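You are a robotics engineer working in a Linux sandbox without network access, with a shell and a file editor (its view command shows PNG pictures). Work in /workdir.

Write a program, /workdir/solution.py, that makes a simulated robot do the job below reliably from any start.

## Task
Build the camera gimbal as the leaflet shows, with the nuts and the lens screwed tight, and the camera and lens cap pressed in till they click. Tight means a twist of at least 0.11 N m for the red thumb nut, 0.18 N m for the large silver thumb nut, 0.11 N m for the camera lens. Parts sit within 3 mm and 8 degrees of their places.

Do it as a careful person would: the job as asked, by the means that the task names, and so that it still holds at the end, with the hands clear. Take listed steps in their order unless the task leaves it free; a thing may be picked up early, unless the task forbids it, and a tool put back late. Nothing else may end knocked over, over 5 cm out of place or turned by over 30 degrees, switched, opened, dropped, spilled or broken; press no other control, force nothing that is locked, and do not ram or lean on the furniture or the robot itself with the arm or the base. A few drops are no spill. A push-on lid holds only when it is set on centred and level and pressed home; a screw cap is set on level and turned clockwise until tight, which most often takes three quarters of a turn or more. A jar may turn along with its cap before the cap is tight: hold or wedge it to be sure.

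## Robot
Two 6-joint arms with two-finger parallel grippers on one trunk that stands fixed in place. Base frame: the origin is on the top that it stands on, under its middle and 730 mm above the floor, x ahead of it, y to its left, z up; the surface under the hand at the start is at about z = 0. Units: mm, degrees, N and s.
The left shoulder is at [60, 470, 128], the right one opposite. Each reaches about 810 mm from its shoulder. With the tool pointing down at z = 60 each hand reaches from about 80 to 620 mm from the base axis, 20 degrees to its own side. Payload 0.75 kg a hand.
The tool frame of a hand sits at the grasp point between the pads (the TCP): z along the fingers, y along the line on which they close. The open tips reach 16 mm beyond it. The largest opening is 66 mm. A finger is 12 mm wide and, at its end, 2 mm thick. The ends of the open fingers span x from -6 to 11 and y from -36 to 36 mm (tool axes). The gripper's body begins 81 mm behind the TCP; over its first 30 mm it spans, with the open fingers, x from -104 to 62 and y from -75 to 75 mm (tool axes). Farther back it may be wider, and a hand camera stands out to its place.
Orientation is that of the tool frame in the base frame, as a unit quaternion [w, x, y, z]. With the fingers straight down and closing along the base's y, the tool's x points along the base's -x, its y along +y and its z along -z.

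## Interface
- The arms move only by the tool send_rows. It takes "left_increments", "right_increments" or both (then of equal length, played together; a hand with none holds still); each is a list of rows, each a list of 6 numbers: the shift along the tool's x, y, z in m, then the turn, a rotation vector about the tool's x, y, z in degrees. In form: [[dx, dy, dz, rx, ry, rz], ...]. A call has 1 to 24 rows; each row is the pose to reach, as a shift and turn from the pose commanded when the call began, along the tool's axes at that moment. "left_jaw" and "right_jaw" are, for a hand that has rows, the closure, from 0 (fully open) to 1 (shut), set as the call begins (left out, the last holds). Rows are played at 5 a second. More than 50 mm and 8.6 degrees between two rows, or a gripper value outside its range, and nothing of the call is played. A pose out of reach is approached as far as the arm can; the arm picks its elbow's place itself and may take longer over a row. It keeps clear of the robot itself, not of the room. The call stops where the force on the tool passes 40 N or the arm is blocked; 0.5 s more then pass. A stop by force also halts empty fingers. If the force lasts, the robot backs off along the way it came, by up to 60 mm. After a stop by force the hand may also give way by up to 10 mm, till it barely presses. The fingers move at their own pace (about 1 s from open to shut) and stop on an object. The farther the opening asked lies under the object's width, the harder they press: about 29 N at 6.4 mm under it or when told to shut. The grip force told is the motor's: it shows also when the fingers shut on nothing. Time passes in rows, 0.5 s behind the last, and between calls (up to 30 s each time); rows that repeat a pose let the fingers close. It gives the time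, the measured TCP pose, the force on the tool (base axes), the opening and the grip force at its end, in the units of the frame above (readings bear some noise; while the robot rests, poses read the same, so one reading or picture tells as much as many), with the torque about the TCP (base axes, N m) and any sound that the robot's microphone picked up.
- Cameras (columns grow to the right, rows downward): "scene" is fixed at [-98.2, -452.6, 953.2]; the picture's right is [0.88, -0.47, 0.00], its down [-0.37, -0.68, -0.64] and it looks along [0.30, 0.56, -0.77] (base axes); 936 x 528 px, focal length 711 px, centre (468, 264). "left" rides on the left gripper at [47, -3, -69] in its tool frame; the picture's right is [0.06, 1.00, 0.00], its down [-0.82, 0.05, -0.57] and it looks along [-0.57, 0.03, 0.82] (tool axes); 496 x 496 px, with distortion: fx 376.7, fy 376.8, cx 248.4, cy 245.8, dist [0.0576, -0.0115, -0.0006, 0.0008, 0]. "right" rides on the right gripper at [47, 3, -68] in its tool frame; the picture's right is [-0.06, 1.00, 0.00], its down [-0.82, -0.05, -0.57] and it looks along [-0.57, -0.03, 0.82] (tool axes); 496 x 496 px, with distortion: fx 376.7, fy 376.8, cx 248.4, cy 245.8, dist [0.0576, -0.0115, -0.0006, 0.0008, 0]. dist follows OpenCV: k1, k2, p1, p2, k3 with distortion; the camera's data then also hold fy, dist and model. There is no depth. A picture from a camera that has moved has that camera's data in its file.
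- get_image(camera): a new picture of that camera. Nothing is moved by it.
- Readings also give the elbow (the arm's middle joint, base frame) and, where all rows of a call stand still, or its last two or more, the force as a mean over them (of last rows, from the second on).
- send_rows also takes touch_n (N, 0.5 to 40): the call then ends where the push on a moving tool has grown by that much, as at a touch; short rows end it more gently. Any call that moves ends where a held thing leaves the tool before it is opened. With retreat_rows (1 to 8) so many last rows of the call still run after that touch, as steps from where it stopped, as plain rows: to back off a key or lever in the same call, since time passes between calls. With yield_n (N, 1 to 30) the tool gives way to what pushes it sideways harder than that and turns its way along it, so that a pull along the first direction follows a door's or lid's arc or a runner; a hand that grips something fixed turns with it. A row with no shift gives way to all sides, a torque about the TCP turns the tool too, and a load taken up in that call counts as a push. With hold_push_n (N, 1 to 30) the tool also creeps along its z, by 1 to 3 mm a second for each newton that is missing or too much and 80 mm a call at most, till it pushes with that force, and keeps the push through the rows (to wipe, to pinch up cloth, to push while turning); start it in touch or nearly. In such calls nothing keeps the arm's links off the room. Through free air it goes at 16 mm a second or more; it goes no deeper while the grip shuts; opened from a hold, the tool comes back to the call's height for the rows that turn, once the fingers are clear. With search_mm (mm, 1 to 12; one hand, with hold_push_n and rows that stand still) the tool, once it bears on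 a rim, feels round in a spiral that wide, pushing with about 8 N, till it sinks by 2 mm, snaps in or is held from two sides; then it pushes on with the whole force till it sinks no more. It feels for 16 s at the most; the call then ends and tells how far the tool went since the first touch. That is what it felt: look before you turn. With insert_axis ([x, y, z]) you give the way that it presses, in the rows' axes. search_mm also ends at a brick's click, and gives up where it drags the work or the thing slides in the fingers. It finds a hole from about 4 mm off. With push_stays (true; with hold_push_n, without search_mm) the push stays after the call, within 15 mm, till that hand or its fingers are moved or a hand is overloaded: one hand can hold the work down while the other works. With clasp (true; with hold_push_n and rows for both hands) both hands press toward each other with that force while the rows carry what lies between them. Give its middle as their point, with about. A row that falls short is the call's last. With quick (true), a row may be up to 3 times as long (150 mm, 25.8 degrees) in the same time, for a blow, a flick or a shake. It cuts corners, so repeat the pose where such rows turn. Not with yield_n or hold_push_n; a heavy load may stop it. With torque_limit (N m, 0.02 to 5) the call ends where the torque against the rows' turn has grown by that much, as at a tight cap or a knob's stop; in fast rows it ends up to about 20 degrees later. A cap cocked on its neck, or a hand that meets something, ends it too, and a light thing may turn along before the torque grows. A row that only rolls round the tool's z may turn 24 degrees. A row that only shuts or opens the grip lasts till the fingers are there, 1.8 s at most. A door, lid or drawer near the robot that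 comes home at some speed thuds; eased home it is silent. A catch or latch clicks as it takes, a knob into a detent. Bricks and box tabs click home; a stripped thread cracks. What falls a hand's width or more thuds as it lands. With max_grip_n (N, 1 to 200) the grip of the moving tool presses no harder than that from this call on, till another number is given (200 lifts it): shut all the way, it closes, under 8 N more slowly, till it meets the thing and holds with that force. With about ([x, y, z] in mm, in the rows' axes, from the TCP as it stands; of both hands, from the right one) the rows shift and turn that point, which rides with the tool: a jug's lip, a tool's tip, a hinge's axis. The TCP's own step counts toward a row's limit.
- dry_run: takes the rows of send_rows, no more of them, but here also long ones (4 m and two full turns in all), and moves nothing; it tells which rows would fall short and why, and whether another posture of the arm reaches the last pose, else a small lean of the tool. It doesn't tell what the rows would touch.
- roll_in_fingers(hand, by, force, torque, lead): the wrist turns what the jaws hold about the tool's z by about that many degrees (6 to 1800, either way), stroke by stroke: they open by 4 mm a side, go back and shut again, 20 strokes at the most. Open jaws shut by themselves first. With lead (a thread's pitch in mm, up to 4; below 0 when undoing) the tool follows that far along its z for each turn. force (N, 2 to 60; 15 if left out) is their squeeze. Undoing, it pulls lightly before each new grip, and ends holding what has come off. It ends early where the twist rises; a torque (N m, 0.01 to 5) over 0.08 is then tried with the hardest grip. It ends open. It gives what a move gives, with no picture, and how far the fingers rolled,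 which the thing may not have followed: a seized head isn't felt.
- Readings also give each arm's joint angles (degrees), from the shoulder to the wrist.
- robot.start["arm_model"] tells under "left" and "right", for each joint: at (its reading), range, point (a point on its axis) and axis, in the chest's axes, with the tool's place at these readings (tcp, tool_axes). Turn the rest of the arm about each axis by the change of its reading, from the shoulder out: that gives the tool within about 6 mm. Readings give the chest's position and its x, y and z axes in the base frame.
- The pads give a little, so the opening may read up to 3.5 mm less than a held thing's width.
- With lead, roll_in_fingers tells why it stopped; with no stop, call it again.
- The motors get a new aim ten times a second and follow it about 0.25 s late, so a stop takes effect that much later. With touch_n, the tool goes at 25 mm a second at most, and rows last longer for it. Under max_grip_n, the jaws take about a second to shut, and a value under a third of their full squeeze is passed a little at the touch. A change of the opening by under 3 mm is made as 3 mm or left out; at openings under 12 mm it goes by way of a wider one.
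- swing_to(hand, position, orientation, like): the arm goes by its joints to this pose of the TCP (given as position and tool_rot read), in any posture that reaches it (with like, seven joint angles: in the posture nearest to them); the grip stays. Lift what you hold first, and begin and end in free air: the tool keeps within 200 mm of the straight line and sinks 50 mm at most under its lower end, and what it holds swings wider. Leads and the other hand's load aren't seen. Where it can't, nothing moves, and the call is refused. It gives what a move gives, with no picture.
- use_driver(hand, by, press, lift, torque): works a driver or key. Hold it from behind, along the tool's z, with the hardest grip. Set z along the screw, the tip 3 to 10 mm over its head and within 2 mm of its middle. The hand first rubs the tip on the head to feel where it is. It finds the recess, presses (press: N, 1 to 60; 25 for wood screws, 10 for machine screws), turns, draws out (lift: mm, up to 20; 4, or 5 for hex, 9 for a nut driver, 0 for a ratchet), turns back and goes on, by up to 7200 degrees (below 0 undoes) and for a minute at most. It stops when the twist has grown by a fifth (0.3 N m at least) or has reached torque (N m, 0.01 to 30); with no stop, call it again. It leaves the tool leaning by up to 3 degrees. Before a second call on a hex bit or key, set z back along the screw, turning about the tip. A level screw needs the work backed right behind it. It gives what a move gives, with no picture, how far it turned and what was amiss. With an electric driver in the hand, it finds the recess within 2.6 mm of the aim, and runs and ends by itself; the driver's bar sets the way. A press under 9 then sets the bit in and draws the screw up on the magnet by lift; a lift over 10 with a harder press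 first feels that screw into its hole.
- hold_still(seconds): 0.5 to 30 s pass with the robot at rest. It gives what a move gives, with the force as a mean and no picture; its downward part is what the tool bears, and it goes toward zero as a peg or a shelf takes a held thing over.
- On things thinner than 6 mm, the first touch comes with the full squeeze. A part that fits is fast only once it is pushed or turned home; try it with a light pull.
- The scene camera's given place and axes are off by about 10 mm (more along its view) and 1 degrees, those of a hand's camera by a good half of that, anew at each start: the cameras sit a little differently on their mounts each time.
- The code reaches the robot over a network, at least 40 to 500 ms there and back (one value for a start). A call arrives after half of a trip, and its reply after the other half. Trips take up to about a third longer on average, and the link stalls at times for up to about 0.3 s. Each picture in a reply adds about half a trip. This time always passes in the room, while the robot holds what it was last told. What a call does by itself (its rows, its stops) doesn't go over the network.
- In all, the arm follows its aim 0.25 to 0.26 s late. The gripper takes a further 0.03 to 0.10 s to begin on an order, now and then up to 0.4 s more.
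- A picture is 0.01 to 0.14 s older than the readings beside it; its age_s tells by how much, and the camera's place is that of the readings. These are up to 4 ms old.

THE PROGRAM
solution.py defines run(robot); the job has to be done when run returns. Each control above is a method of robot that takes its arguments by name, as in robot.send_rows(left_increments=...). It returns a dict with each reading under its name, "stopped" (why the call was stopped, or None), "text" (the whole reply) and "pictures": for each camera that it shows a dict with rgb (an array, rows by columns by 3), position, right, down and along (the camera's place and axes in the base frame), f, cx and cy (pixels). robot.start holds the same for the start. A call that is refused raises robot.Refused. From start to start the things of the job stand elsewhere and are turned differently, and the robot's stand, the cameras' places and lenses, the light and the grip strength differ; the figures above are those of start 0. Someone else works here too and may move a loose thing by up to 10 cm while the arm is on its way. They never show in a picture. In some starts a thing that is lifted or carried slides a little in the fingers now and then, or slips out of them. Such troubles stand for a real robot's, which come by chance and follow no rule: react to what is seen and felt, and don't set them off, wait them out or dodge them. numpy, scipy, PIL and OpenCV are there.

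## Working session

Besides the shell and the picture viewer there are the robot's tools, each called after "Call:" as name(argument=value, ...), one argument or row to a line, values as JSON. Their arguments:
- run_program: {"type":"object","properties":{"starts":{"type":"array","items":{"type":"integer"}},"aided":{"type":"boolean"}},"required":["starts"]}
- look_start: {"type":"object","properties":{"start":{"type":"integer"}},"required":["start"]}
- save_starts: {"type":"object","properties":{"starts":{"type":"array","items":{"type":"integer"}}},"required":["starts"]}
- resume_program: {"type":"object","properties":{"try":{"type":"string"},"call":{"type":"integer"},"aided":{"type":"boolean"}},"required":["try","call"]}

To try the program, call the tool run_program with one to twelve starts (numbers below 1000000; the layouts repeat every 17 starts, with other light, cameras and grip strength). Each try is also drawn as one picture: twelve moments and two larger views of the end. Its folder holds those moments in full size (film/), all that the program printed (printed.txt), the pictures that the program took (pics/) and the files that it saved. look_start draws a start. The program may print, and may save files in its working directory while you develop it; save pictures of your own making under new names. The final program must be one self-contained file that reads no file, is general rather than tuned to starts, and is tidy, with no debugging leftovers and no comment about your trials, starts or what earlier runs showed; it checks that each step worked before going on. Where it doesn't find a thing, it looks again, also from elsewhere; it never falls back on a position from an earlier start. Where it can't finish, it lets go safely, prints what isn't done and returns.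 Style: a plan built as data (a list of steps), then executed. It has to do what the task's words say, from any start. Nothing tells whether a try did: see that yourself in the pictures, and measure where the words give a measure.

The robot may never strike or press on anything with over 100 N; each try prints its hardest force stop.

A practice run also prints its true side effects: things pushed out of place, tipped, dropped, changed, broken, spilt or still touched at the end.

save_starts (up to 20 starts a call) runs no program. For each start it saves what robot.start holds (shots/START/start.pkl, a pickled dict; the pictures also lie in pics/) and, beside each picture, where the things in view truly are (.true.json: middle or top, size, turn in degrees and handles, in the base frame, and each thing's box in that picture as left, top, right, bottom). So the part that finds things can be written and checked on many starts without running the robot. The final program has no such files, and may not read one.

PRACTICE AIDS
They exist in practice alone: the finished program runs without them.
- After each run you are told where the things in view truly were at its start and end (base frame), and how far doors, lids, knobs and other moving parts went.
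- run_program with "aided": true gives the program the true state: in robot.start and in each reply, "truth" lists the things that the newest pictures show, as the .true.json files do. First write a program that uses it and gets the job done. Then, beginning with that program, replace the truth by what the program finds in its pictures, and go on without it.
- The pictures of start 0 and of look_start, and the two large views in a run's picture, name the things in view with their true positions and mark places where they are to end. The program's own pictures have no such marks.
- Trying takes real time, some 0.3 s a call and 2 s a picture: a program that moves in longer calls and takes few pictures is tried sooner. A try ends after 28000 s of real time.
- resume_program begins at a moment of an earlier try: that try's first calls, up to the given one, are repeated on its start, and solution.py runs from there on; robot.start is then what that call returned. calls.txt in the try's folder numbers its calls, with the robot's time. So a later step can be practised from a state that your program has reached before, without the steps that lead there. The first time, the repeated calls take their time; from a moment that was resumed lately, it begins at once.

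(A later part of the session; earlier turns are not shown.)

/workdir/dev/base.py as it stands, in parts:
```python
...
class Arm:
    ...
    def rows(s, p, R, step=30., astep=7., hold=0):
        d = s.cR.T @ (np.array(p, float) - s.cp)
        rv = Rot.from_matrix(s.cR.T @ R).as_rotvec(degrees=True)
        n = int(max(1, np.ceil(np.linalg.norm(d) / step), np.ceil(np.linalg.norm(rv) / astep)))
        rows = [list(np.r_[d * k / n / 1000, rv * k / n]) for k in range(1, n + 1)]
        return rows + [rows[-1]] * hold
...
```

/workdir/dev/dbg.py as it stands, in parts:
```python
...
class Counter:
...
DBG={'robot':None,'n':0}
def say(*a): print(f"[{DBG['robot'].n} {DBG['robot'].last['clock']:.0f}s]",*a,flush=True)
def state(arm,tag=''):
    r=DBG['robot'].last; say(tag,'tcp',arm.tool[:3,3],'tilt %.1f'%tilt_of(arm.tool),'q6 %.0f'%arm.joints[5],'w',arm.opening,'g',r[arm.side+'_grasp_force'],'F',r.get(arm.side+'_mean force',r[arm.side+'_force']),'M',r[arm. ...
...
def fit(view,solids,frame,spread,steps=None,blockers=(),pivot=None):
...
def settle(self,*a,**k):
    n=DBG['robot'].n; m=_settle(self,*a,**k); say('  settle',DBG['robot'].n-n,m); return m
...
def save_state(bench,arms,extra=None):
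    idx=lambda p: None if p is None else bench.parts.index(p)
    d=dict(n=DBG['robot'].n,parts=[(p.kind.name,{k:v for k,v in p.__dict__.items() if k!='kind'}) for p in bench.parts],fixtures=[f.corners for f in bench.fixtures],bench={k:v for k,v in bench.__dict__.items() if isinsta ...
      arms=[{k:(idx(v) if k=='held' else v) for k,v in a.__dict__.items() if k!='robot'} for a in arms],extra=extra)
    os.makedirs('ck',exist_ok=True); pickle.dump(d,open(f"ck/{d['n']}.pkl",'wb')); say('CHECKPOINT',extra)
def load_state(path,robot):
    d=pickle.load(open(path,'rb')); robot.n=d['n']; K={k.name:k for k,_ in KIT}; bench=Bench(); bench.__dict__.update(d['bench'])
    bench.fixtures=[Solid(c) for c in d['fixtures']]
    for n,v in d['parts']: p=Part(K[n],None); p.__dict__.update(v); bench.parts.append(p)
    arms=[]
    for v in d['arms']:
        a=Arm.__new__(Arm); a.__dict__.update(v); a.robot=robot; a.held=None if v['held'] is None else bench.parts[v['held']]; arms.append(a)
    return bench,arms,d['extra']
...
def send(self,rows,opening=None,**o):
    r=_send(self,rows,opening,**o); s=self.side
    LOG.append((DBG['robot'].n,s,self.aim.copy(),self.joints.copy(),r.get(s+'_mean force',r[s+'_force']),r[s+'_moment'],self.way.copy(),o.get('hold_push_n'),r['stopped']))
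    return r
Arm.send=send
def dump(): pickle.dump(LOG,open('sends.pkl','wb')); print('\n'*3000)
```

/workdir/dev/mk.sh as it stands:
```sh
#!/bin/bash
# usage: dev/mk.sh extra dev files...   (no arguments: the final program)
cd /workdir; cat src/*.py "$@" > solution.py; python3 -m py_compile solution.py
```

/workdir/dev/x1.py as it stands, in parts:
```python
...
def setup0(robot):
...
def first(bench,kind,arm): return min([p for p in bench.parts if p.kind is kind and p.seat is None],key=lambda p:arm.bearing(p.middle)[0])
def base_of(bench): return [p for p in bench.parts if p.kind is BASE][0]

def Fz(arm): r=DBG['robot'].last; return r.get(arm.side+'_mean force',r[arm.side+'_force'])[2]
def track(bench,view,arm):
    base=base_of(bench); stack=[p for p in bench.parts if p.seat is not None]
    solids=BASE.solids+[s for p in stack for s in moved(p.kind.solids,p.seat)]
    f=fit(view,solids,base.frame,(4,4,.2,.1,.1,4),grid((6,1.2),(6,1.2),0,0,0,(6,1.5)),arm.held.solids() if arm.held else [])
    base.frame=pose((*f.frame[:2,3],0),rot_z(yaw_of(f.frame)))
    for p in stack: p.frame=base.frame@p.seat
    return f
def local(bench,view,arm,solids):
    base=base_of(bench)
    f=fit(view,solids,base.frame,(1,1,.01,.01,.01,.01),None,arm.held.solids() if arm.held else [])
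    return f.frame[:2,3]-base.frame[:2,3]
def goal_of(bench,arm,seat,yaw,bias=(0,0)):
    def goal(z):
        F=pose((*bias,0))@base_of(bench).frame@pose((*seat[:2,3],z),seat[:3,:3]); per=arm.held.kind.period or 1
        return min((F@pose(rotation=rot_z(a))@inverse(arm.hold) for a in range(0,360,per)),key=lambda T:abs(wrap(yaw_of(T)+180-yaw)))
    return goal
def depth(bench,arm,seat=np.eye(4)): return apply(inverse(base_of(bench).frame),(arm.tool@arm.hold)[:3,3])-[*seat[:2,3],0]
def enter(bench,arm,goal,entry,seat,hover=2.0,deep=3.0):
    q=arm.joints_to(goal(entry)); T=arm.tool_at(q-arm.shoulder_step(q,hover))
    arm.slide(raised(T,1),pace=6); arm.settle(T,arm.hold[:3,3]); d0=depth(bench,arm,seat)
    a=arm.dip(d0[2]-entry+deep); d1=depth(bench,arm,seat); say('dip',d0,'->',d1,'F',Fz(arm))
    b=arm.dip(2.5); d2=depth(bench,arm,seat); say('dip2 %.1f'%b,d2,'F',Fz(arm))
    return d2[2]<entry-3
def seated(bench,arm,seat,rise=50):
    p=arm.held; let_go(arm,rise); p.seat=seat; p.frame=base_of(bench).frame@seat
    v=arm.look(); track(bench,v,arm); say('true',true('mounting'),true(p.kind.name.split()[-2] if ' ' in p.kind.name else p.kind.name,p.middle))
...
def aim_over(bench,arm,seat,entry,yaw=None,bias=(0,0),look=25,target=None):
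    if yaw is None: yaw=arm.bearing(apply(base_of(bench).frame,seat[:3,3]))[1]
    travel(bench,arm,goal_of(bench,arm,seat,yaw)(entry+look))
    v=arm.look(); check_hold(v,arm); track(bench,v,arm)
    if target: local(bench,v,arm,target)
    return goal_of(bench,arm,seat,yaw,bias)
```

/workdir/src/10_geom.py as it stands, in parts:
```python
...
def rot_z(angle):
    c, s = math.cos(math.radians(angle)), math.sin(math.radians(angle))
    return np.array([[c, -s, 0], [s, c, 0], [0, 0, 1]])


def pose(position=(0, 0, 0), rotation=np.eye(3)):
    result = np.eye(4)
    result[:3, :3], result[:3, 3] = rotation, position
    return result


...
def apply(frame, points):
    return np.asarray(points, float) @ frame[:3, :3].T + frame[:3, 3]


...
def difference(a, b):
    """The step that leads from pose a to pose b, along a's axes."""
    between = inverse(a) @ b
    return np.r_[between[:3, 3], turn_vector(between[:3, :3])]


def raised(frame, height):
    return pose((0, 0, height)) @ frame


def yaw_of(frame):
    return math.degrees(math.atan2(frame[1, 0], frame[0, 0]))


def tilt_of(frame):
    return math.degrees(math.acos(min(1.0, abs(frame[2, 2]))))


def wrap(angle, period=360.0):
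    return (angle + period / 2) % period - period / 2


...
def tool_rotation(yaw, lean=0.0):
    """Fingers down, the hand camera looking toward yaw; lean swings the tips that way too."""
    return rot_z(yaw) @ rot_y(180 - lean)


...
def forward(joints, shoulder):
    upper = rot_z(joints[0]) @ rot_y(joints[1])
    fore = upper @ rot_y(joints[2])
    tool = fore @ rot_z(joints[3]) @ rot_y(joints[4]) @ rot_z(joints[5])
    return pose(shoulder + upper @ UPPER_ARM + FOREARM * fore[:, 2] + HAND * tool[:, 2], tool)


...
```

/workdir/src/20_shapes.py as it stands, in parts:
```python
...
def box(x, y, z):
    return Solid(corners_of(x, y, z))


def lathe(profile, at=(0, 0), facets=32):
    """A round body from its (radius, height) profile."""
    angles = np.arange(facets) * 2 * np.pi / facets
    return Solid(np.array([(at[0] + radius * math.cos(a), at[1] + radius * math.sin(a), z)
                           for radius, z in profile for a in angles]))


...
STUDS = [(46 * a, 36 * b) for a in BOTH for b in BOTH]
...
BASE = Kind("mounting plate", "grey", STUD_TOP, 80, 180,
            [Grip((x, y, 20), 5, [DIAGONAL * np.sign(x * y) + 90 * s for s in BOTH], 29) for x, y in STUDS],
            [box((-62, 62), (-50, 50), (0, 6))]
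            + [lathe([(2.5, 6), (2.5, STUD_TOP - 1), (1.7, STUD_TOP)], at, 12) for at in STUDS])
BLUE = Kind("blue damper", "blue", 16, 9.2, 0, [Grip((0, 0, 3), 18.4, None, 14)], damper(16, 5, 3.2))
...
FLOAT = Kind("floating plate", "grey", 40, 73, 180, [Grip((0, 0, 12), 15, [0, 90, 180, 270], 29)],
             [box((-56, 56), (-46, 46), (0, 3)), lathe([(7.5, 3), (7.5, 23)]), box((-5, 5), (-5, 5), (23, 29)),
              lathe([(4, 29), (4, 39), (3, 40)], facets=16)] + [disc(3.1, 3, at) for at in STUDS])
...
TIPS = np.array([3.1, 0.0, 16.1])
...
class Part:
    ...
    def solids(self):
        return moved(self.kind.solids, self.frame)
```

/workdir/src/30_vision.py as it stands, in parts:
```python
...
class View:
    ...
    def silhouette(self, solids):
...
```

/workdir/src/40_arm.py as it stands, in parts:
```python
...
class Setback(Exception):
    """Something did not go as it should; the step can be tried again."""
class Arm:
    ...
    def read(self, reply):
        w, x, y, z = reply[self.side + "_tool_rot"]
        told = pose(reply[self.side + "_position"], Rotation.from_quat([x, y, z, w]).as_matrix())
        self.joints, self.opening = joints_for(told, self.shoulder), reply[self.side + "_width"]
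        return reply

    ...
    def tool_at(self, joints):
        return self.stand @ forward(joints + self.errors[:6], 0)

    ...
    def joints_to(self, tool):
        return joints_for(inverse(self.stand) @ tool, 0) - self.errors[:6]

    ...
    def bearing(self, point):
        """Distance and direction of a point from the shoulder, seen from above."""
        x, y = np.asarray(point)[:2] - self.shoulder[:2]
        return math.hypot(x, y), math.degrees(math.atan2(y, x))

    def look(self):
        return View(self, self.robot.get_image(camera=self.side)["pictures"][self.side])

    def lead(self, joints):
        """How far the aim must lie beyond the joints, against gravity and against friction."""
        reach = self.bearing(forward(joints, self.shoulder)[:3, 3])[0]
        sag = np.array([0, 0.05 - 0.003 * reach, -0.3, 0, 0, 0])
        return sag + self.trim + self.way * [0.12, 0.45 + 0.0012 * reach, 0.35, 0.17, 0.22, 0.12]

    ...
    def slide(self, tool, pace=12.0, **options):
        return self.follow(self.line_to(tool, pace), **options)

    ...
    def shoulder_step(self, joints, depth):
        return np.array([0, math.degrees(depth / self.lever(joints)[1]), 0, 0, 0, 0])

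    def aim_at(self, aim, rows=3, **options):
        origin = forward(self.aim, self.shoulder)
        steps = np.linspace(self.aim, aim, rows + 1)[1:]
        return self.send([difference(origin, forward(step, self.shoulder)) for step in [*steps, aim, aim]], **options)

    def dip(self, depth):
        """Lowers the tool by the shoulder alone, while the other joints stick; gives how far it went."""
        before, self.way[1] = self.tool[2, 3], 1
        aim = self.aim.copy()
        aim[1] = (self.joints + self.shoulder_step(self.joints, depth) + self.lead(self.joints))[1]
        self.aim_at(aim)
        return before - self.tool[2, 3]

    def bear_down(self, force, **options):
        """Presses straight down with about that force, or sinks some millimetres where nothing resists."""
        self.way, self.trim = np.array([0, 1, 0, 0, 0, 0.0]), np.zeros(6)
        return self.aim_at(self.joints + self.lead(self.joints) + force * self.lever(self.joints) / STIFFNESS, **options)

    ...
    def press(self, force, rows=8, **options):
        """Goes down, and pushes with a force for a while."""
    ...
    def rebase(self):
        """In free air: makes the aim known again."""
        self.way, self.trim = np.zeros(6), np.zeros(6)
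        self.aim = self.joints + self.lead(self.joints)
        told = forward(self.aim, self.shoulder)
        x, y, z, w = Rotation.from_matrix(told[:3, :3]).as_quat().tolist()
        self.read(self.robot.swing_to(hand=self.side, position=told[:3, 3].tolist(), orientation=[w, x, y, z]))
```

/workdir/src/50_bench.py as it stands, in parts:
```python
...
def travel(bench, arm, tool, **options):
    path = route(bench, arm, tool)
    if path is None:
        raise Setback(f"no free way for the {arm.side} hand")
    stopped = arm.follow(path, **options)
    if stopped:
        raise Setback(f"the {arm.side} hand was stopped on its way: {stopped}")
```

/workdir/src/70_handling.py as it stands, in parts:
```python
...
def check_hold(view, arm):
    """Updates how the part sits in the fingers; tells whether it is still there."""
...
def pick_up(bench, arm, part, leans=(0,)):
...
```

View /workdir/view/a.png

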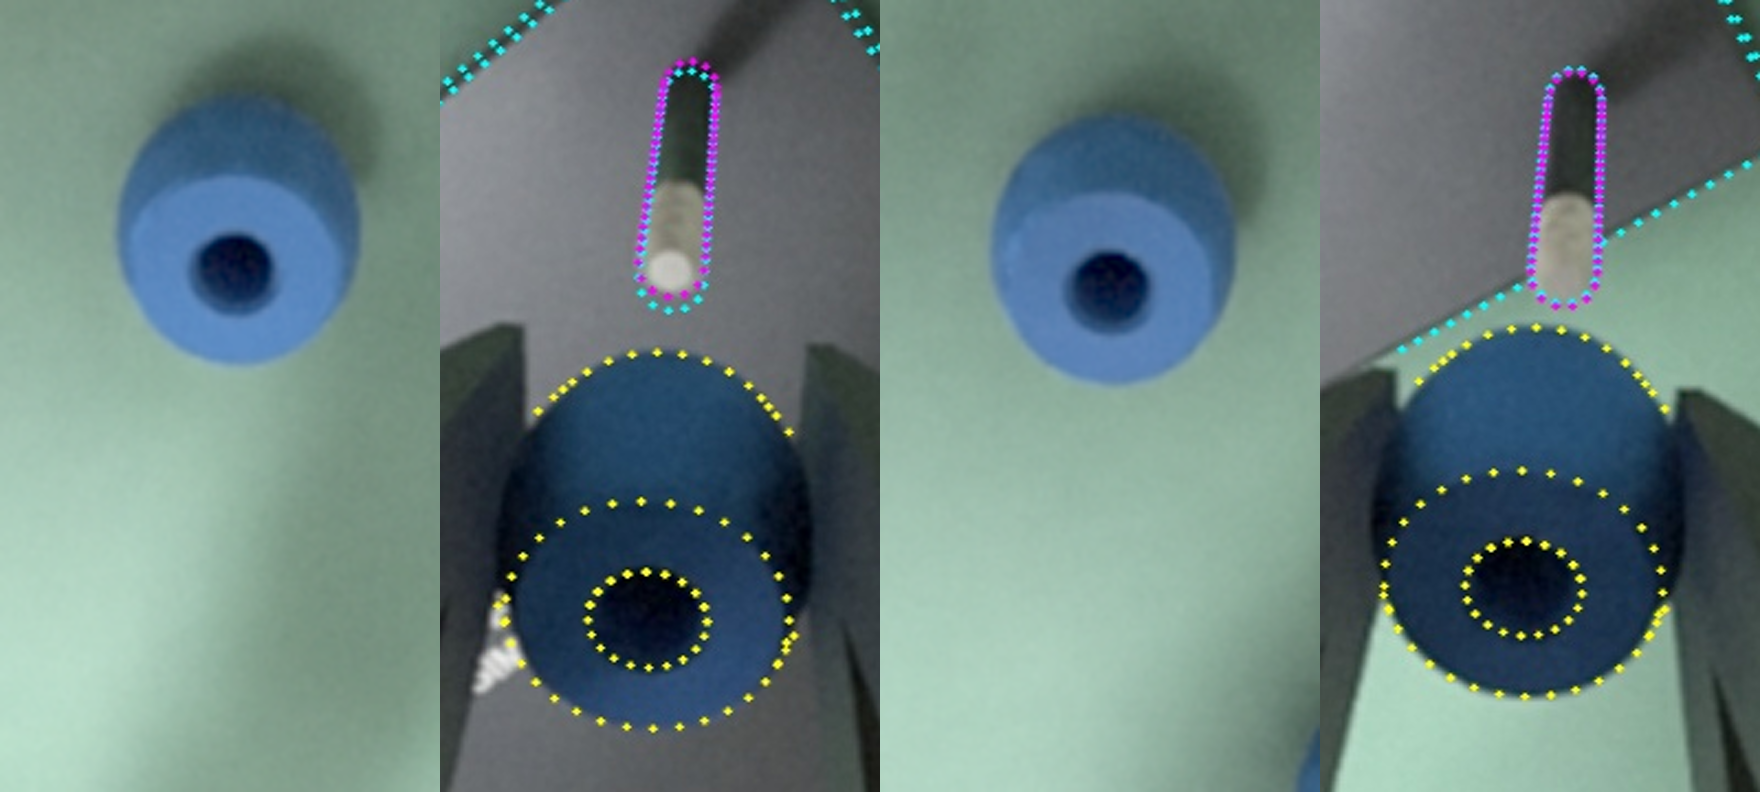

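```bash
cd /workdir; python3 - <<'EOF'
s=open('src/20_shapes.py').read()
s=s.replace('''def lathe(profile''','''def plate(x, y, z):
    """A box so thin that its creases can't be told from its silhouette."""
    solid = box(x, y, z)
    solid.sharp[:] = False
    return solid


def lathe(profile''')
s=s.replace("[box((-62, 62), (-50, 50), (0, 6))]","[plate((-62, 62), (-50, 50), (0, 6))]").replace("[box((-56, 56), (-46, 46), (0, 3)),","[plate((-56, 56), (-46, 46), (0, 3)),")
open('src/20_shapes.py','w').write(s)
s=open('dev/x1.py').read()
s=s.replace("    return f.frame[:2,3]-base.frame[:2,3]","    base.frame=pose((*f.frame[:2,3],0),base.frame[:3,:3])")
s+='''
def wiggle(arm,radius=1.1,loops=3):
    o=forward(arm.aim,arm.shoulder); a0=arm.aim.copy(); rows=[]
    for k in range(1,23):
        r=radius*min(1,.35+k/22); t=k*2*np.pi*loops/22
        rows.append(difference(o,forward(a0+[0,0,0,r*np.cos(t),r*np.sin(t),0],arm.shoulder)))
    return arm.send(rows+[np.zeros(6)]*2)
'''
open('dev/x1.py','w').write(s)
EOF
cat > dev/e12.py <<'EOF'
def run(robot):
    robot=DBG['robot']=Counter(robot); bench,arms,_=load_state('/workdir/runs/016_start0/ck/16.pkl',robot); L,R=arms
    p=first(bench,BLUE,L); pick_up(bench,L,p,(0,15)); rng=np.random.default_rng(1)
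    for k in range(32):
        i=k//8; seat=pose((*STUDS[i],6)); m=(0,0,.7,.7,1.2,1.2,1.8,1.8)[k%8]; t=rng.uniform(0,6.28); b=(m*np.cos(t),m*np.sin(t))
        goal=aim_over(bench,L,seat,47,bias=b,target=[BASE.solids[1+i]]); q=L.joints_to(goal(47)); T=L.tool_at(q-L.shoulder_step(q,2))
        L.slide(raised(T,1),pace=6); L.settle(T,L.hold[:3,3]); d0=depth(bench,L,seat); L.dip(d0[2]-47+3); d1=depth(bench,L,seat); f1=Fz(L)
        L.dip(2); d2=depth(bench,L,seat); f2=Fz(L); res='free'
        if d2[2]>43.5:
            if k%2: wiggle(L); d3=depth(bench,L,seat); L.dip(2.5); res=f'wiggle {d3}'
            else: L.press(6,3,search_mm=2); res='search'
        say('TRIAL',i,m,np.array(b),d0,d1,f1,d2,f2,res,depth(bench,L,seat),Fz(L),'tilt %.1f'%tilt_of(L.tool))
        L.slide(pose((0,0,55-depth(bench,L)[2]))@L.tool,pace=6); L.rebase()
    dump()
EOF
dev/mk.sh dev/dbg.py dev/x1.py dev/e12.py
```

```text
(no output)
```

Call:
resume_program(
  try="016_start0",
  call=16,
)

```text
start 0: the program ran to its end; ended at 636 s after 328 calls; force stops 0; side effects: gb low1 is still touched; picture: runs/017_start0/film.png
truly, at the start (base frame, mm): gimbal mounting plate middle [267.0, 248.0, 24.0], turned 96.0 degrees; tall blue damper middle [299.0, 5.0, 8.0], turned 125.0 degrees; short white damper middle [357.0, 322.0, 6.0], turned 93.0 degrees; tall blue damper middle [224.0, -6.0, 8.0], turned -95.0 degrees; short white damper middle [136.0, 360.0, 6.0], turned -109.0 degrees; tall blue damper middle [351.0, -31.0, 8.0], turned 71.0 degrees; short white damper middle [375.0, 134.0, 6.0], turned 172.0 degrees; tall blue damper middle [431.0, 83.0, 8.0], turned 125.0 degrees; short white damper middle [343.0, 415.0, 6.0], turned 126.0 degrees; floating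 plate middle [462.0, 280.0, 20.0], turned -90.0 degrees; pan motor middle [479.0, 11.0, 10.0], turned -144.0 degrees; gimbal yoke middle [360.0, -121.0, 33.0], turned 138.0 degrees; red thumb nut middle [300.0, 379.0, 6.0], turned 64.0 degrees; red thumb nut middle [400.0, 28.0, 6.0], turned -59.0 degrees; red thumb nut middle [405.0, -35.0, 6.0], turned 101.0 degrees; red thumb nut middle [468.0, 411.0, 6.0], turned -3.0 degrees
truly, at the end (base frame, mm): gimbal mounting plate middle [220.0, 211.0, 24.0], turned 89.0 degrees; tall blue damper middle [299.0, 5.0, 8.0], turned 125.0 degrees; tall blue damper middle [256.0, 167.0, 63.0], turned -91.0 degrees; short white damper middle [136.0, 360.0, 6.0], turned -109.0 degrees; tall blue damper middle [351.0, -31.0, 8.0], turned 71.0 degrees; short white damper middle [375.0, 134.0, 6.0], turned 172.0 degrees; tall blue damper middle [431.0, 83.0, 8.0], turned 125.0 degrees; short white damper middle [343.0, 415.0, 6.0], turned 126.0 degrees; floating plate middle [462.0, 280.0, 20.0], turned -90.0 degrees; pan motor middle [479.0, 11.0, 10.0], turned -144.0 degrees; gimbal yoke middle [360.0, -121.0, 33.0], turned 138.0 degrees; red thumb nut middle [300.0, 379.0, 6.0], turned 64.0 degrees; red thumb nut middle [400.0, 28.0, 6.0], turned -59.0 degrees; red thumb nut middle [405.0, -35.0, 6.0], turned 101.0 degrees; red thumb nut middle [468.0, 411.0, 6.0], turned -3.0 degrees; large silver thumb nut middle [63.0, -73.0, 7.0], turned -72.0 degrees
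```

```bash
cd /workdir; grep -E 'TRIAL|>|Error' runs/017_start0/printed.txt | cut -c1-260; grep local runs/017_start0/printed.txt | cut -c1-100 | awk 'NR%3==0'
```

```text
[31 53s]   > send_rows {'hold_push_n': 6, 'search_mm': 2, 'insert_axis': [-0.005363899748542277, 0.0011294159492065126, 0.9999849763866963]} ['the left tool went since the first touch: [0.2, -0.3, -6.2]', 'stopped in row 3 (left hand): it sank and bears again,
[31 53s] TRIAL 0 0 [-0. -0.] [-0.11 -0.78 49.83] [ 0.08 -0.22 46.43] 7.1 [-0.04 -0.13 45.04] 0.69 search [-0.72 -1.16 36.01] 6.16 tilt 0.2
[41 67s] TRIAL 0 0 [ 0. -0.] [-0.63 -0.62 49.17] [-0.04  0.98 43.98] 2.07 [ 0.3   1.58 41.68] 1.76 free [ 0.3   1.58 41.68] 1.76 tilt 0.3
[52 81s] TRIAL 0 0.7 [0.43 0.55] [ 0.45 -0.32 48.76] [ 0.81 -0.69 45.36] 1.54 [ 0.85 -0.72 43.47] -0.62 free [ 0.85 -0.72 43.47] -0.62 tilt 0.5
[62 100s] TRIAL 0 0.7 [ 0.66 -0.22] [-0.39 -1.38 49.47] [-0.27 -1.43 47.68] 13.17 [-0.15 -1.5  47.68] 10.16 wiggle [-1.16 -2.52 46.58] [ 0.37 -0.73 43.89] 3.98 tilt 0.0
[71 116s]   > send_rows {'hold_push_n': 6, 'search_mm': 2, 'insert_axis': [0.07148754368728316, 0.006140083279956514, 0.9974225937258862]} ['the left tool went since the first touch: [-0.2, 0.0, -29.8]', 'stopped in row 3 (left hand): it sank and bears again, 
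[71 116s] TRIAL 0 1.2 [-0.45  1.11] [ 0.27  0.49 49.88] [ 0.2   0.69 46.59] 11.84 [ 0.75  1.06 44.28] 2.18 search [0.13 1.09 6.09] 3.81 tilt 4.3
[83 138s] TRIAL 0 1.2 [-1.06  0.56] [ 0.04  0.86 48.71] [ 0.05  0.96 45.12] 6.36 [ 0.29  1.4  44.42] 2.43 wiggle [ 1.7   2.59 42.04] [ 2.06  2.69 40.44] 1.38 tilt 3.4
[93 165s]   > send_rows {'hold_push_n': 6, 'search_mm': 2, 'insert_axis': [0.08397996912309452, -0.0004946436877923347, 0.9964673201433684]} ['the left tool went since the first touch: [-0.4, 1.4, -41.4]', 'stopped in row 3 (left hand): it sank and bears again
[93 165s] TRIAL 0 1.8 [ 0.84 -1.59] [-1.88 -1.71 49.44] [-0.86 -0.92 47.36] 10.5 [-0.97 -0.89 47.36] 9.42 search [ 0.13 -0.3   5.77] 6.53 tilt 4.4
[102 183s] TRIAL 0 1.8 [-1.51  0.97] [ 0.37  1.64 50.05] [ 0.76  1.97 47.16] 9.6 [ 0.78  2.   47.16] 9.19 wiggle [-0.74  1.99 47.04] [-0.62  1.91 46.94] 10.05 tilt 4.9
[110 195s] TRIAL 1 0 [-0. -0.] [-0.15 -0.86 48.79] [ 0.48  0.54 43.2 ] 1.11 [ 0.67  0.71 42.  ] 1.91 free [ 0.67  0.71 42.  ] 1.91 tilt 3.8
[125 219s] TRIAL 1 0 [0. 0.] [-0.63 -0.42 49.66] [ 0.02  0.82 46.37] 6.99 [ 0.38  1.62 44.47] 0.94 wiggle [ 0.66  2.54 43.97] [ 0.8   2.7  43.77] 2.23 tilt 3.8
[135 236s]   > send_rows {'hold_push_n': 6, 'search_mm': 2, 'insert_axis': [0.06067505100157946, 0.005744944987146918, 0.9981410390285785]} ['the left tool went since the first touch: [0.2, -0.3, -30.4]', 'stopped in row 3 (left hand): it sank and bears again,
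[135 236s] TRIAL 1 0.7 [ 0.01 -0.7 ] [-1.21 -0.78 49.49] [ 0.21  1.1  45.09] 2.87 [ 0.45  1.15 44.2 ] 0.8 search [-0.18  0.69  5.72] 4.33 tilt 3.6
[144 255s] TRIAL 1 0.7 [-0.68 -0.16] [-0.84  0.34 49.72] [ 0.01  1.11 43.92] 5.46 [ 0.11  1.12 43.62] 2.53 wiggle [ 0.05  2.33 40.73] [ 0.38  2.76 38.83] 1.94 tilt 2.6
[156 276s]   > send_rows {'hold_push_n': 6, 'search_mm': 2, 'insert_axis': [0.05989229497746613, 0.003640194666775796, 0.9981982077649308]} ['the left tool went since the first touch: [-1.8, 1.5, -40.3]', 'stopped in row 3 (left hand): it sank and bears again,
[156 276s] TRIAL 1 1.2 [-0.58  1.05] [ 0.21  0.37 49.06] [ 0.74  0.91 46.56] 7.31 [ 0.7   0.71 46.37] 3.17 search [2.82 3.56 6.34] 3.91 tilt 0.9
[165 295s] TRIAL 1 1.2 [ 0.28 -1.17] [-1.61 -1.08 50.11] [-0.62 -0.64 46.63] 8.94 [ 0.11  0.8  43.64] 1.24 wiggle [ 0.86  1.01 42.75] [ 0.81  1.15 41.56] 2.19 tilt 0.8
[175 317s]   > send_rows {'hold_push_n': 6, 'search_mm': 2, 'insert_axis': [0.020254249102665243, 0.007584758194118494, 0.999766091061516]} ['the left tool went since the first touch: [-0.2, -0.6, -30.3]', 'stopped in row 3 (left hand): it sank and bears again
[175 317s] TRIAL 1 1.8 [-0.59  1.7 ] [ 1.37  0.31 48.74] [ 0.89 -0.14 46.55] 3.54 [ 0.74 -0.01 44.95] 0.91 search [-1.22 -1.73  5.77] 5.15 tilt 1.5
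[186 338s] TRIAL 1 1.8 [-1.72  0.52] [-0.04  1.34 48.28] [ 0.3   1.49 46.38] 8.12 [ 0.47  1.59 44.39] 1.6 wiggle [ 2.09  2.02 43.04] [ 2.17  2.58 40.03] 1.95 tilt 0.8
[195 352s] TRIAL 2 0 [0. 0.] [-0.74 -0.09 49.32] [ 0.71  0.72 43.35] 1.18 [ 0.85  0.6  41.45] 1.76 free [ 0.85  0.6  41.45] 1.76 tilt 1.2
[206 372s] TRIAL 2 0 [-0.  0.] [-0.18 -0.14 48.47] [ 0.33  0.6  44.99] 1.07 [ 0.5   0.7  43.91] 1.48 wiggle [ 0.2   1.23 42.11] [ 0.91  2.17 40.91] 1.73 tilt 0.8
[216 394s]   > send_rows {'hold_push_n': 6, 'search_mm': 2, 'insert_axis': [0.023955131825317597, 0.003744380286740371, 0.999706022426343]} ['the left tool went since the first touch: [-1.2, 1.6, -29.9]', 'stopped in row 3 (left hand): it sank and bears again,
[216 394s] TRIAL 2 0.7 [0.2  0.67] [ 0.13 -0.75 48.71] [-0.46  0.52 45.  ] 0.81 [-0.39 -0.15 44.12] 0.13 search [-1.02  0.52  6.43] 6.04 tilt 1.7
[227 415s] TRIAL 2 0.7 [-0.05  0.7 ] [ 0.09  0.05 47.8 ] [ 0.77  0.2  44.4 ] 2.51 [ 0.77  0.3  44.1 ] 1.93 wiggle [ 1.86  0.02 41.94] [ 2.3   0.92 40.54] 1.13 tilt 1.2
[235 427s] TRIAL 2 1.2 [-0.  -1.2] [-1.27 -0.01 49.96] [-0.06  0.29 42.68] 1.28 [-0.09  0.53 41.59] 1.74 free [-0.09  0.53 41.59] 1.74 tilt 1.2
[243 438s] TRIAL 2 1.2 [-0.23  1.18] [ 0.34  0.07 49.34] [ 0.84  0.49 44.45] 2.75 [ 1.95  0.88 42.07] 1.49 free [ 1.95  0.88 42.07] 1.49 tilt 1.5
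[253 468s]   > send_rows {'hold_push_n': 6, 'search_mm': 2, 'insert_axis': [0.03548563821761309, 0.01019696362479129, 0.999318163255889]} ['the left tool went since the first touch: [1.2, 1.2, 0.0]']
[253 468s] TRIAL 2 1.8 [-1.79  0.17] [-0.17  1.78 48.39] [-0.05  1.82 47.39] 8.26 [-0.12  1.75 47.39] 7.12 search [ 1.4   0.81 47.43] 7.84 tilt 1.9
[267 490s] TRIAL 2 1.8 [ 1.79 -0.22] [-0.67 -1.63 47.98] [ 0.02 -0.96 46.37] 5.68 [ 0.62 -0.59 44.59] 0.96 wiggle [ 1.32 -1.01 43.53] [ 1.5  -0.65 42.62] 1.56 tilt 1.6
[276 507s]   > send_rows {'hold_push_n': 6, 'search_mm': 2, 'insert_axis': [0.03340180926142626, 0.009314180767162733, 0.9993986017474208]} ['the left tool went since the first touch: [0.0, -0.2, -29.9]', 'stopped in row 3 (left hand): it sank and bears again,
[276 507s] TRIAL 3 0 [ 0. -0.] [-0.5  -0.37 47.98] [ 0.9   0.15 44.5 ] 1.26 [ 0.89  0.25 44.3 ] 1.8 search [0.08 0.19 6.35] 4.45 tilt 1.9
[284 520s] TRIAL 3 0 [-0. -0.] [-0.59 -0.53 49.63] [ 0.94  0.11 43.64] 1.29 [ 0.9   0.02 42.45] 1.59 free [ 0.9   0.02 42.45] 1.59 tilt 1.9
[294 539s]   > send_rows {'hold_push_n': 6, 'search_mm': 2, 'insert_axis': [0.03778337000640533, 0.004668041742198174, 0.9992750503926595]} ['the left tool went since the first touch: [-0.2, -0.1, -29.9]', 'stopped in row 3 (left hand): it sank and bears again
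[294 539s] TRIAL 3 0.7 [-0.68 -0.18] [-0.2   0.55 49.04] [ 0.04  0.69 45.06] 3.65 [ 0.04  0.59 44.06] 2.78 search [-0.02  0.71  6.21] 3.99 tilt 1.9
[303 558s] TRIAL 3 0.7 [-0.12  0.69] [ 0.33  0.12 49.66] [ 0.75  0.24 44.17] 2.91 [ 0.77  0.27 43.67] 2.86 wiggle [ 2.15 -0.57 40.31] [ 2.65  0.23 39.13] 2.11 tilt 1.1
[316 578s]   > send_rows {'hold_push_n': 6, 'search_mm': 2, 'insert_axis': [0.0432761475051399, 0.015284305250234406, 0.9989462273166314]} ['the left tool went since the first touch: [-0.1, 0.0, -10.3]', 'stopped in row 3 (left hand): it sank and bears again, 
[316 578s] TRIAL 3 1.2 [0.64 1.02] [ 0.25 -0.46 48.05] [ 0.94  0.36 46.85] 3.71 [ 0.83  0.46 46.65] 3.4 search [ 0.93  0.6  36.35] 4.45 tilt 2.3
[324 589s] TRIAL 3 1.2 [ 1.18 -0.23] [-0.47 -1.67 49.68] [-0.1  -0.84 46.48] 6.26 [ 0.37 -0.15 43.01] 0.45 free [ 0.37 -0.15 43.01] 0.45 tilt 1.6
[333 617s]   > send_rows {'hold_push_n': 6, 'search_mm': 2, 'insert_axis': [0.03789589176358766, 0.009306154248209094, 0.9992383583913055]} ['the left tool went since the first touch: [0.3, -0.2, 0.0]']
[333 617s] TRIAL 3 1.8 [-1.79 -0.18] [-0.7   1.34 48.68] [-0.24  1.58 47.39] 8.83 [-0.34  1.48 47.39] 10.15 search [-0.42  1.21 47.4 ] 7.77 tilt 1.9
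[342 634s] TRIAL 3 1.8 [1.34 1.2 ] [ 0.93 -1.68 49.  ] [ 0.78 -1.72 47.3 ] 9.7 [ 0.78 -1.72 47.4 ] 6.8 wiggle [ 0.88 -1.63 47.5 ] [ 0.98 -1.32 47.4 ] 13.06 tilt 2.3
[45 70s]   fit local q 0.74 n 52 at [229.05 192.57  -0.  ] moved [-0.39  0.67 -0.  ] [-0. -0.  0.]
[75 121s]   fit local q 0.76 n 52 at [229.49 194.34  -0.  ] moved [-0.4   0.59 -0.  ] [-0. -0.  0.]
[106 187s]   fit local q 0.67 n 52 at [231.72 199.13  -0.  ] moved [ 0.17 -0.08 -0.  ] [ 0. -0. -0.]
[139 241s]   fit local q 0.66 n 52 at [230.56 200.06  -0.  ] moved [ 0.22 -0.27 -0.  ] [ 0. -0. -0.]
[169 299s]   fit local q 0.65 n 52 at [227.26 202.46  -0.  ] moved [ 0.13 -0.13 -0.  ] [ 0. -0. -0.]
[199 356s]   fit local q 0.79 n 52 at [229.22 202.44  -0.  ] moved [ 0.04 -0.11 -0.  ] [-0. -0.  0.]
[231 419s]   fit local q 0.78 n 52 at [223.3  206.46  -0.  ] moved [ 0.2  -0.46 -0.  ] [-0. -0.  0.]
[257 471s]   fit local q 0.77 n 52 at [221.98 206.79  -0.  ] moved [-0.02 -0.07 -0.  ] [-0. -0.  0.]
[288 523s]   fit local q 0.74 n 52 at [221.17 209.68  -0.  ] moved [ 0.21 -0.69 -0.  ] [-0. -0. -0.]
[320 582s]   fit local q 0.76 n 52 at [219.64 211.43  -0.  ] moved [ 0.16 -0.77 -0.  ] [-0. -0. -0.]
```

```bash
cd /workdir
python3 - <<'EOF'
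s=open('dev/x1.py').read()
a=s.index("def enter("); b=s.index("def seated(")
s=s[:a]+'''def hover_at(bench,arm,goal,entry,hover=2.0):
    q=arm.joints_to(goal(entry)); T=arm.tool_at(q-arm.shoulder_step(q,hover))
    arm.slide(raised(T,1),pace=6); arm.settle(T,arm.hold[:3,3])
def enter(bench,arm,goal,entry,seat,need=3):
    hover_at(bench,arm,goal,entry); d0=depth(bench,arm,seat)
    arm.dip(d0[2]-entry+2); say('dip',d0,'->',depth(bench,arm,seat),'F',Fz(arm))
    for k in range(3):
        if k: wiggle(arm,.8)
        arm.dip(2.2); d=depth(bench,arm,seat); say('dip',k,d,'F',Fz(arm))
        if d[2]<entry-need: return True
        if k and d[2]>entry-.3: break
    return False
'''+s[b:]
s+='''
def slip_on(bench,arm,p,seat,entry,target,yaw=None,force=6,release=True):
    for k in range(4):
        goal=aim_over(bench,arm,seat,entry,yaw=yaw,target=target)
        if enter(bench,arm,goal,entry,seat): break
        arm.slide(goal(entry+10))
    else: raise Setback('no entry')
    if not release: return goal
    arm.slide(goal(seat[2,3]+1),pace=6); say('slid',depth(bench,arm,seat),Fz(arm))
    arm.bear_down(force); say('home',depth(bench,arm,seat),Fz(arm)); seated(bench,arm,seat)
'''
open('dev/x1.py','w').write(s)
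EOF
cat > dev/e13.py <<'EOF'
def run(robot):
    robot=DBG['robot']=Counter(robot); bench,arms,_=load_state('/workdir/runs/016_start0/ck/16.pkl',robot); L,R=arms
    try:
        for i,stud in enumerate(STUDS):
            p=first(bench,BLUE,L); pick_up(bench,L,p,(0,15)); slip_on(bench,L,p,pose((*stud,6)),47,[BASE.solids[1+i]])
        save_state(bench,arms,'blue')
        base=base_of(bench); yaw=min((yaw_of(base.frame)+a for a in(90,270)),key=lambda a:abs(wrap(a-L.bearing(base.middle)[1])))
        for back,z in ((0,100),(30,130)):
            travel(bench,L,pose(base.frame[:3,3]+rot_z(yaw)@[back,0,z],tool_rotation(yaw)),opening=66); track(bench,L.look(),L)
        p=first(bench,FLOAT,L); p.kind=FLOAT._replace(grips=[FLOAT.grips[0]._replace(yaws=[90,270])]); pick_up(bench,L,p); p.kind=FLOAT
        seat=pose((0,0,22)); goal=goal_of(bench,L,seat,yaw); travel(bench,L,goal(60)); check_hold(L.look(),L); save_state(bench,arms,'floatheld')
        hover_at(bench,L,goal,47); v=L.look(); check_hold(v,L); fit(v,BASE.solids[1:],base.frame,[.001]*6)
        if enter(bench,L,goal,47,seat):
            L.look(); L.slide(goal(23),pace=6); say('slid',depth(bench,L,seat),Fz(L)); L.bear_down(6); say('home',depth(bench,L,seat),Fz(L)); seated(bench,L,seat,70); save_state(bench,arms,'float')
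        else: L.look()
    finally: dump()
EOF
dev/mk.sh dev/dbg.py dev/x1.py dev/e13.py
```

```text
(no output)
```

Call:
resume_program(
  try="016_start0",
  call=16,
)

```text
start 0: the program crashed; ended at 288 s after 131 calls; force stops 0; side effects: gb low2 is still touched; picture: runs/018_start0/film.png
truly, at the start (base frame, mm): gimbal mounting plate middle [267.0, 248.0, 24.0], turned 96.0 degrees; tall blue damper middle [299.0, 5.0, 8.0], turned 125.0 degrees; short white damper middle [357.0, 322.0, 6.0], turned 93.0 degrees; tall blue damper middle [224.0, -6.0, 8.0], turned -95.0 degrees; short white damper middle [136.0, 360.0, 6.0], turned -109.0 degrees; tall blue damper middle [351.0, -31.0, 8.0], turned 71.0 degrees; short white damper middle [375.0, 134.0, 6.0], turned 172.0 degrees; tall blue damper middle [431.0, 83.0, 8.0], turned 125.0 degrees; short white damper middle [343.0, 415.0, 6.0], turned 126.0 degrees; floating plate middle [462.0, 280.0, 20.0], turned -90.0 degrees; pan motor middle [479.0, 11.0, 10.0], turned -144.0 degrees; gimbal yoke middle [360.0, -121.0, 33.0], turned 138.0 degrees; red thumb nut middle [300.0, 379.0, 6.0], turned 64.0 degrees; red thumb nut middle [400.0, 28.0, 6.0], turned -59.0 degrees; red thumb nut middle [405.0, -35.0, 6.0], turned 101.0 degrees; red thumb nut middle [468.0, 411.0, 6.0], turned -3.0 degrees
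truly, at the end (base frame, mm): gimbal mounting plate middle [233.0, 190.0, 24.0], turned 78.0 degrees; tall blue damper middle [208.0, 243.0, 14.0], turned -85.0 degrees; short white damper middle [136.0, 360.0, 6.0], turned -109.0 degrees; tall blue damper middle [258.0, 140.0, 67.0], turned 85.0 degrees; short white damper middle [375.0, 134.0, 6.0], turned 172.0 degrees; tall blue damper middle [188.0, 153.0, 14.0], turned 109.0 degrees; short white damper middle [343.0, 415.0, 6.0], turned 126.0 degrees; floating plate middle [462.0, 280.0, 20.0], turned -90.0 degrees; pan motor middle [479.0, 11.0, 10.0], turned -144.0 degrees; gimbal yoke middle [360.0, -121.0, 33.0], turned 138.0 degrees; red thumb nut middle [300.0, 379.0, 6.0], turned 64.0 degrees; red thumb nut middle [400.0, 28.0, 6.0], turned -59.0 degrees; red thumb nut middle [405.0, -35.0, 6.0], turned 101.0 degrees; red thumb nut middle [468.0, 411.0, 6.0], turned -3.0 degrees; large silver thumb nut middle [63.0, -73.0, 7.0], turned -72.0 degrees; survey camera middle [462.0, -90.0, 22.0], turned -94.0 degrees





















































































































































































































































































































































































































































































































































































































































































































































































































































































































































































































































































































































































































































































































































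



























































































































































































































































































































































































































































































































































Traceback (most recent call last):
  File "solution.py", line 1136, in run
    p=first(bench,BLUE,L); pick_up(bench,L,p,(0,15)); slip_on(bench,L,p,pose((*stud,6)),47,[BASE.solids[1+i]])
                                                      ~~~~~~~^^^^^^^^^^^^^^^^^^^^^^^^^^^^^^^^^^^^^^^^^^^^^^^^^
  File "solution.py", line 1128, in slip_on
    else: raise Setback('no entry')
          ^^^^^^^^^^^^^^^^^^^^^^^^^
<run_path>.Setback: no entry
```

```bash
cd /workdir; grep -v '^$' runs/018_start0/printed.txt | grep -vE 'settle|fit spot' | cut -c1-150
```

```text
[29 46s]   fit check_hold q 0.75 n 82 at [207.86 244.27  72.45] moved [ 0.18 -0.23 -0.31] [ 0.03  0.4  -0.  ]
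[29 46s]   fit track q 0.77 n 259 at [229.47 190.92  -1.07] moved [ 0.32 -0.18 -0.18] [ 0.07 -0.03 -0.37]
[29 46s]   fit local q 0.75 n 52 at [229.06 191.68  -0.  ] moved [-0.41  0.76 -0.  ] [-0. -0.  0.]
[33 52s] dip [-0.12 -0.15 47.94] -> [-0.92 -0.77 46.73] F 0.44
[34 54s] dip 0 [-1.   -0.91 45.85] F 3.54
[36 62s] dip 1 [-1.75 -0.63 44.24] F 0.78
[38 69s] dip 2 [-1.49 -0.97 42.06] F 0.33
[39 71s] slid [-0.9  -0.56  8.44] 2.1
[40 73s] home [-0.93 -0.46  7.54] 2.1
[44 78s]   fit track q 0.68 n 305 at [230.11 190.63  -0.63] moved [ 1.05 -1.05 -0.63] [0.06 0.07 0.77]
[44 78s] true [] []
[53 95s]   fit check_hold q 0.73 n 81 at [275.81 224.9   72.69] moved [-0.01 -0.03 -0.61] [0.51 0.55 0.  ]
[53 95s]   fit track q 0.68 n 127 at [230.38 191.1   -0.23] moved [ 0.27  0.47 -0.23] [0.02 0.03 0.4 ]
[53 95s]   fit local q 0.67 n 52 at [230.52 191.09  -0.  ] moved [ 0.14 -0.01 -0.  ] [ 0. -0. -0.]
[58 103s] dip [-0.3  -0.15 49.37] -> [ 0.52  0.67 46.46] F 4.67
[59 104s] dip 0 [ 0.4   0.69 46.25] F 4.23
[61 112s] dip 1 [ 1.92  1.65 42.16] F 1.99
[62 114s] slid [ 1.18 -0.13  6.62] 1.7
[63 116s] home [1.32 0.52 5.62] 7.43
[67 122s]   fit track q 0.66 n 173 at [230.89 191.88  -0.07] moved [ 0.37  0.79 -0.07] [-0.07  0.07  0.99]
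[67 122s] true [] []
[77 140s]   fit check_hold q 0.78 n 81 at [187.74 156.24  70.73] moved [ 0.26 -0.58 -0.31] [ 0.45  0.09 -0.  ]
[77 140s]   fit track q 0.77 n 157 at [231.2  191.47  -0.47] moved [ 0.32 -0.41 -0.47] [0.06 0.03 0.57]
[77 140s]   fit local q 0.81 n 52 at [231.06 191.86  -0.  ] moved [-0.15  0.39 -0.  ] [-0. -0. -0.]
[83 149s] dip [-0.61 -0.62 49.11] -> [-0.81 -1.12 46.18] F 0.03
[84 151s] dip 0 [-0.84 -1.18 45.99] F 4.89
[86 158s] dip 1 [-0.69 -1.3  41.87] F 1.05
[87 161s] slid [-0.95 -1.87  9.03] 4.0
[88 162s] home [-0.82 -1.53  7.33] 2.65
[92 167s]   fit track q 0.72 n 201 at [230.36 192.09  -0.12] moved [-0.7   0.23 -0.12] [0.01 0.02 1.66]
[92 167s] true [] []
[102 187s]   fit check_hold q 0.74 n 82 at [258.37 139.24  71.93] moved [ 0.09 -0.13 -0.35] [0.61 0.61 0.01]
[102 187s]   fit track q 0.79 n 137 at [231.49 192.47  -0.01] moved [ 1.13  0.38 -0.01] [ 0.05 -0.06 -0.8 ]
[102 187s]   fit local q 0.74 n 52 at [231.72 191.76  -0.  ] moved [ 0.23 -0.71 -0.  ] [-0. -0. -0.]
[107 195s] dip [ 0.05 -0.4  49.4 ] -> [ 2.4  -0.03 46.32] F 2.39
[108 197s] dip 0 [ 2.32 -0.15 46.32] F 5.02
[110 204s] dip 1 [ 2.5  -0.26 46.33] F 3.58
[112 212s] dip 2 [ 1.73 -0.73 46.02] F 7.36
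[115 214s]   fit check_hold q 0.74 n 82 at [256.42 139.67  71.96] moved [ 0.03 -0.14 -0.26] [0.33 0.24 0.  ]
[115 214s]   fit track q 0.79 n 136 at [232.08 192.35  -0.01] moved [ 0.36  0.59 -0.01] [ 0.05 -0.07 -0.26]
[115 214s]   fit local q 0.72 n 52 at [232.26 191.82  -0.  ] moved [ 0.18 -0.53 -0.  ] [ 0. -0. -0.]
[118 220s] dip [-0.38  0.04 49.2 ] -> [ 0.75  1.15 45.81] F 3.87
[119 221s] dip 0 [ 0.65  1.13 45.81] F 6.27
[121 229s] dip 1 [ 0.62  0.72 45.82] F 6.12
[123 236s] dip 2 [ 1.06  1.42 45.82] F 4.89
[126 238s]   fit check_hold q 0.77 n 82 at [257.48 139.47  73.43] moved [ 0.05 -0.08 -0.14] [-0.02  0.09 -0.  ]
[126 238s]   fit track q 0.79 n 135 at [232.16 192.02  -0.02] moved [-0.1   0.2  -0.02] [ 0.05 -0.06 -0.19]
[126 238s]   fit local q 0.73 n 52 at [232.34 191.41  -0.  ] moved [ 0.18 -0.61 -0.  ] [-0. -0. -0.]
[129 244s] dip [ 0.06 -0.28 49.69] -> [ 1.2   0.53 45.69] F 3.11
[130 246s] dip 0 [ 1.52  0.84 45.79] F 2.21
[132 253s] dip 1 [ 1.68 -0.02 45.79] F 7.48
[134 261s] dip 2 [ 1.57 -0.23 45.69] F 5.91
[137 263s]   fit check_hold q 0.78 n 82 at [257.89 139.13  72.05] moved [ 0.   -0.05 -0.07] [0.04 0.   0.  ]
[137 263s]   fit track q 0.79 n 136 at [233.13 191.48  -0.01] moved [ 0.8   0.07 -0.01] [ 0.05 -0.05 -0.22]
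[137 263s]   fit local q 0.74 n 52 at [233.31 190.83  -0.  ] moved [ 0.18 -0.65 -0.  ] [-0. -0. -0.]
[141 270s] dip [-0.01 -0.65 48.92] -> [ 0.61  0.3  45.72] F 1.8
[142 272s] dip 0 [ 0.61  0.3  45.62] F 6.42
[144 279s] dip 1 [ 0.96 -0.88 45.73] F 7.99
[146 286s] dip 2 [ 0.9  -0.64 45.72] F 10.41
Traceback (most recent call last):
  File "solution.py", line 1136, in run
    p=first(bench,BLUE,L); pick_up(bench,L,p,(0,15)); slip_on(bench,L,p,pose((*stud,6)),47,[BASE.solids[1+i]])
                                                      ~~~~~~~^^^^^^^^^^^^^^^^^^^^^^^^^^^^^^^^^^^^^^^^^^^^^^^^^
  File "solution.py", line 1128, in slip_on
    else: raise Setback('no entry')
          ^^^^^^^^^^^^^^^^^^^^^^^^^
<run_path>.Setback: no entry
```

```bash
cd /workdir; python3 - <<'EOF'
s=open('dev/dbg.py').read()
s=s.replace('''def say(*a): print(f"[{DBG['robot'].n} {DBG['robot'].last['clock']:.0f}s]",*a,flush=True)''','''def say(*a):
    with open('log.txt','a') as f: print(f"[{DBG['robot'].n} {DBG['robot'].last['clock']:.0f}s]",*a,file=f)''')
s=s.replace("; print('\\n'*3000)","")
open('dev/dbg.py','w').write(s)
EOF
cat > dev/e14.py <<'EOF'
def run(robot):
    robot=DBG['robot']=Counter(robot); bench,arms=setup0(robot); L,R=arms; L.rebase(); rng=np.random.default_rng(0); out=[]
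    for k in range(60):
        r=rng.uniform(290,430); h=rng.uniform(-5,8); T=pose(L.shoulder*[1,1,0]+rot_z(h)@[r,0,110],tool_rotation(h+rng.uniform(-40,40)))
        L.slide(raised(T,25)); L.slide(raised(T,1),pace=6); n=robot.n; m=L.settle(T); n=robot.n-n; q=L.joints.copy(); p0=apply(L.tool,TIPS); mode=k%3
        if mode:
            w=(1,.5,0)[mode]; L.way=L.way*w; L.trim=L.trim*w; a=L.joints+L.lead(L.joints); a[1]=L.aim[1]; L.aim_at(a,1)
        p1=apply(L.tool,TIPS); lag=L.aim-L.joints; dz=L.dip(4); p2=apply(L.tool,TIPS); pred=apply(L.tool_at(q+L.shoulder_step(q,p0[2]-p2[2])),TIPS)
        out.append((mode,n,rot_z(-h)@m,rot_z(-h)@(p1-p0),rot_z(-h)@(p2-pred),dz,lag,L.joints-q))
    pickle.dump(out,open('dips.pkl','wb')); dump()
EOF
dev/mk.sh dev/dbg.py dev/x1.py dev/e14.py
```

```text
(no output)
```

Call:
run_program(
  starts=[0],
  aided=true,
)

```text
start 0: the program ran to its end; ended at 628 s after 382 calls; force stops 0; side effects: none; picture: runs/019_start0/film.png
truly, at the start (base frame, mm): gimbal mounting plate middle [267.0, 248.0, 24.0], turned 96.0 degrees; tall blue damper middle [299.0, 5.0, 8.0], turned 125.0 degrees; short white damper middle [357.0, 322.0, 6.0], turned 93.0 degrees; tall blue damper middle [224.0, -6.0, 8.0], turned -95.0 degrees; short white damper middle [136.0, 360.0, 6.0], turned -109.0 degrees; tall blue damper middle [351.0, -31.0, 8.0], turned 71.0 degrees; short white damper middle [375.0, 134.0, 6.0], turned 172.0 degrees; tall blue damper middle [431.0, 83.0, 8.0], turned 125.0 degrees; short white damper middle [343.0, 415.0, 6.0], turned 126.0 degrees; floating plate middle [462.0, 280.0, 20.0], turned -90.0 degrees; pan motor middle [479.0, 11.0, 10.0], turned -144.0 degrees; gimbal yoke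 middle [360.0, -121.0, 33.0], turned 138.0 degrees; red thumb nut middle [300.0, 379.0, 6.0], turned 64.0 degrees; red thumb nut middle [400.0, 28.0, 6.0], turned -59.0 degrees; red thumb nut middle [405.0, -35.0, 6.0], turned 101.0 degrees; red thumb nut middle [468.0, 411.0, 6.0], turned -3.0 degrees
truly, at the end (base frame, mm): gimbal mounting plate middle [267.0, 248.0, 24.0], turned 96.0 degrees; tall blue damper middle [299.0, 5.0, 8.0], turned 125.0 degrees; short white damper middle [357.0, 322.0, 6.0], turned 93.0 degrees; tall blue damper middle [224.0, -6.0, 8.0], turned -95.0 degrees; short white damper middle [136.0, 360.0, 6.0], turned -109.0 degrees; tall blue damper middle [351.0, -31.0, 8.0], turned 71.0 degrees; short white damper middle [375.0, 134.0, 6.0], turned 172.0 degrees; tall blue damper middle [431.0, 83.0, 8.0], turned 125.0 degrees; short white damper middle [343.0, 415.0, 6.0], turned 126.0 degrees; floating plate middle [462.0, 280.0, 20.0], turned -90.0 degrees; pan motor middle [479.0, 11.0, 10.0], turned -144.0 degrees; gimbal yoke middle [360.0, -121.0, 33.0], turned 138.0 degrees; red thumb nut middle [300.0, 379.0, 6.0], turned 64.0 degrees; red thumb nut middle [400.0, 28.0, 6.0], turned -59.0 degrees; red thumb nut middle [405.0, -35.0, 6.0], turned 101.0 degrees; red thumb nut middle [468.0, 411.0, 6.0], turned -3.0 degrees
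```

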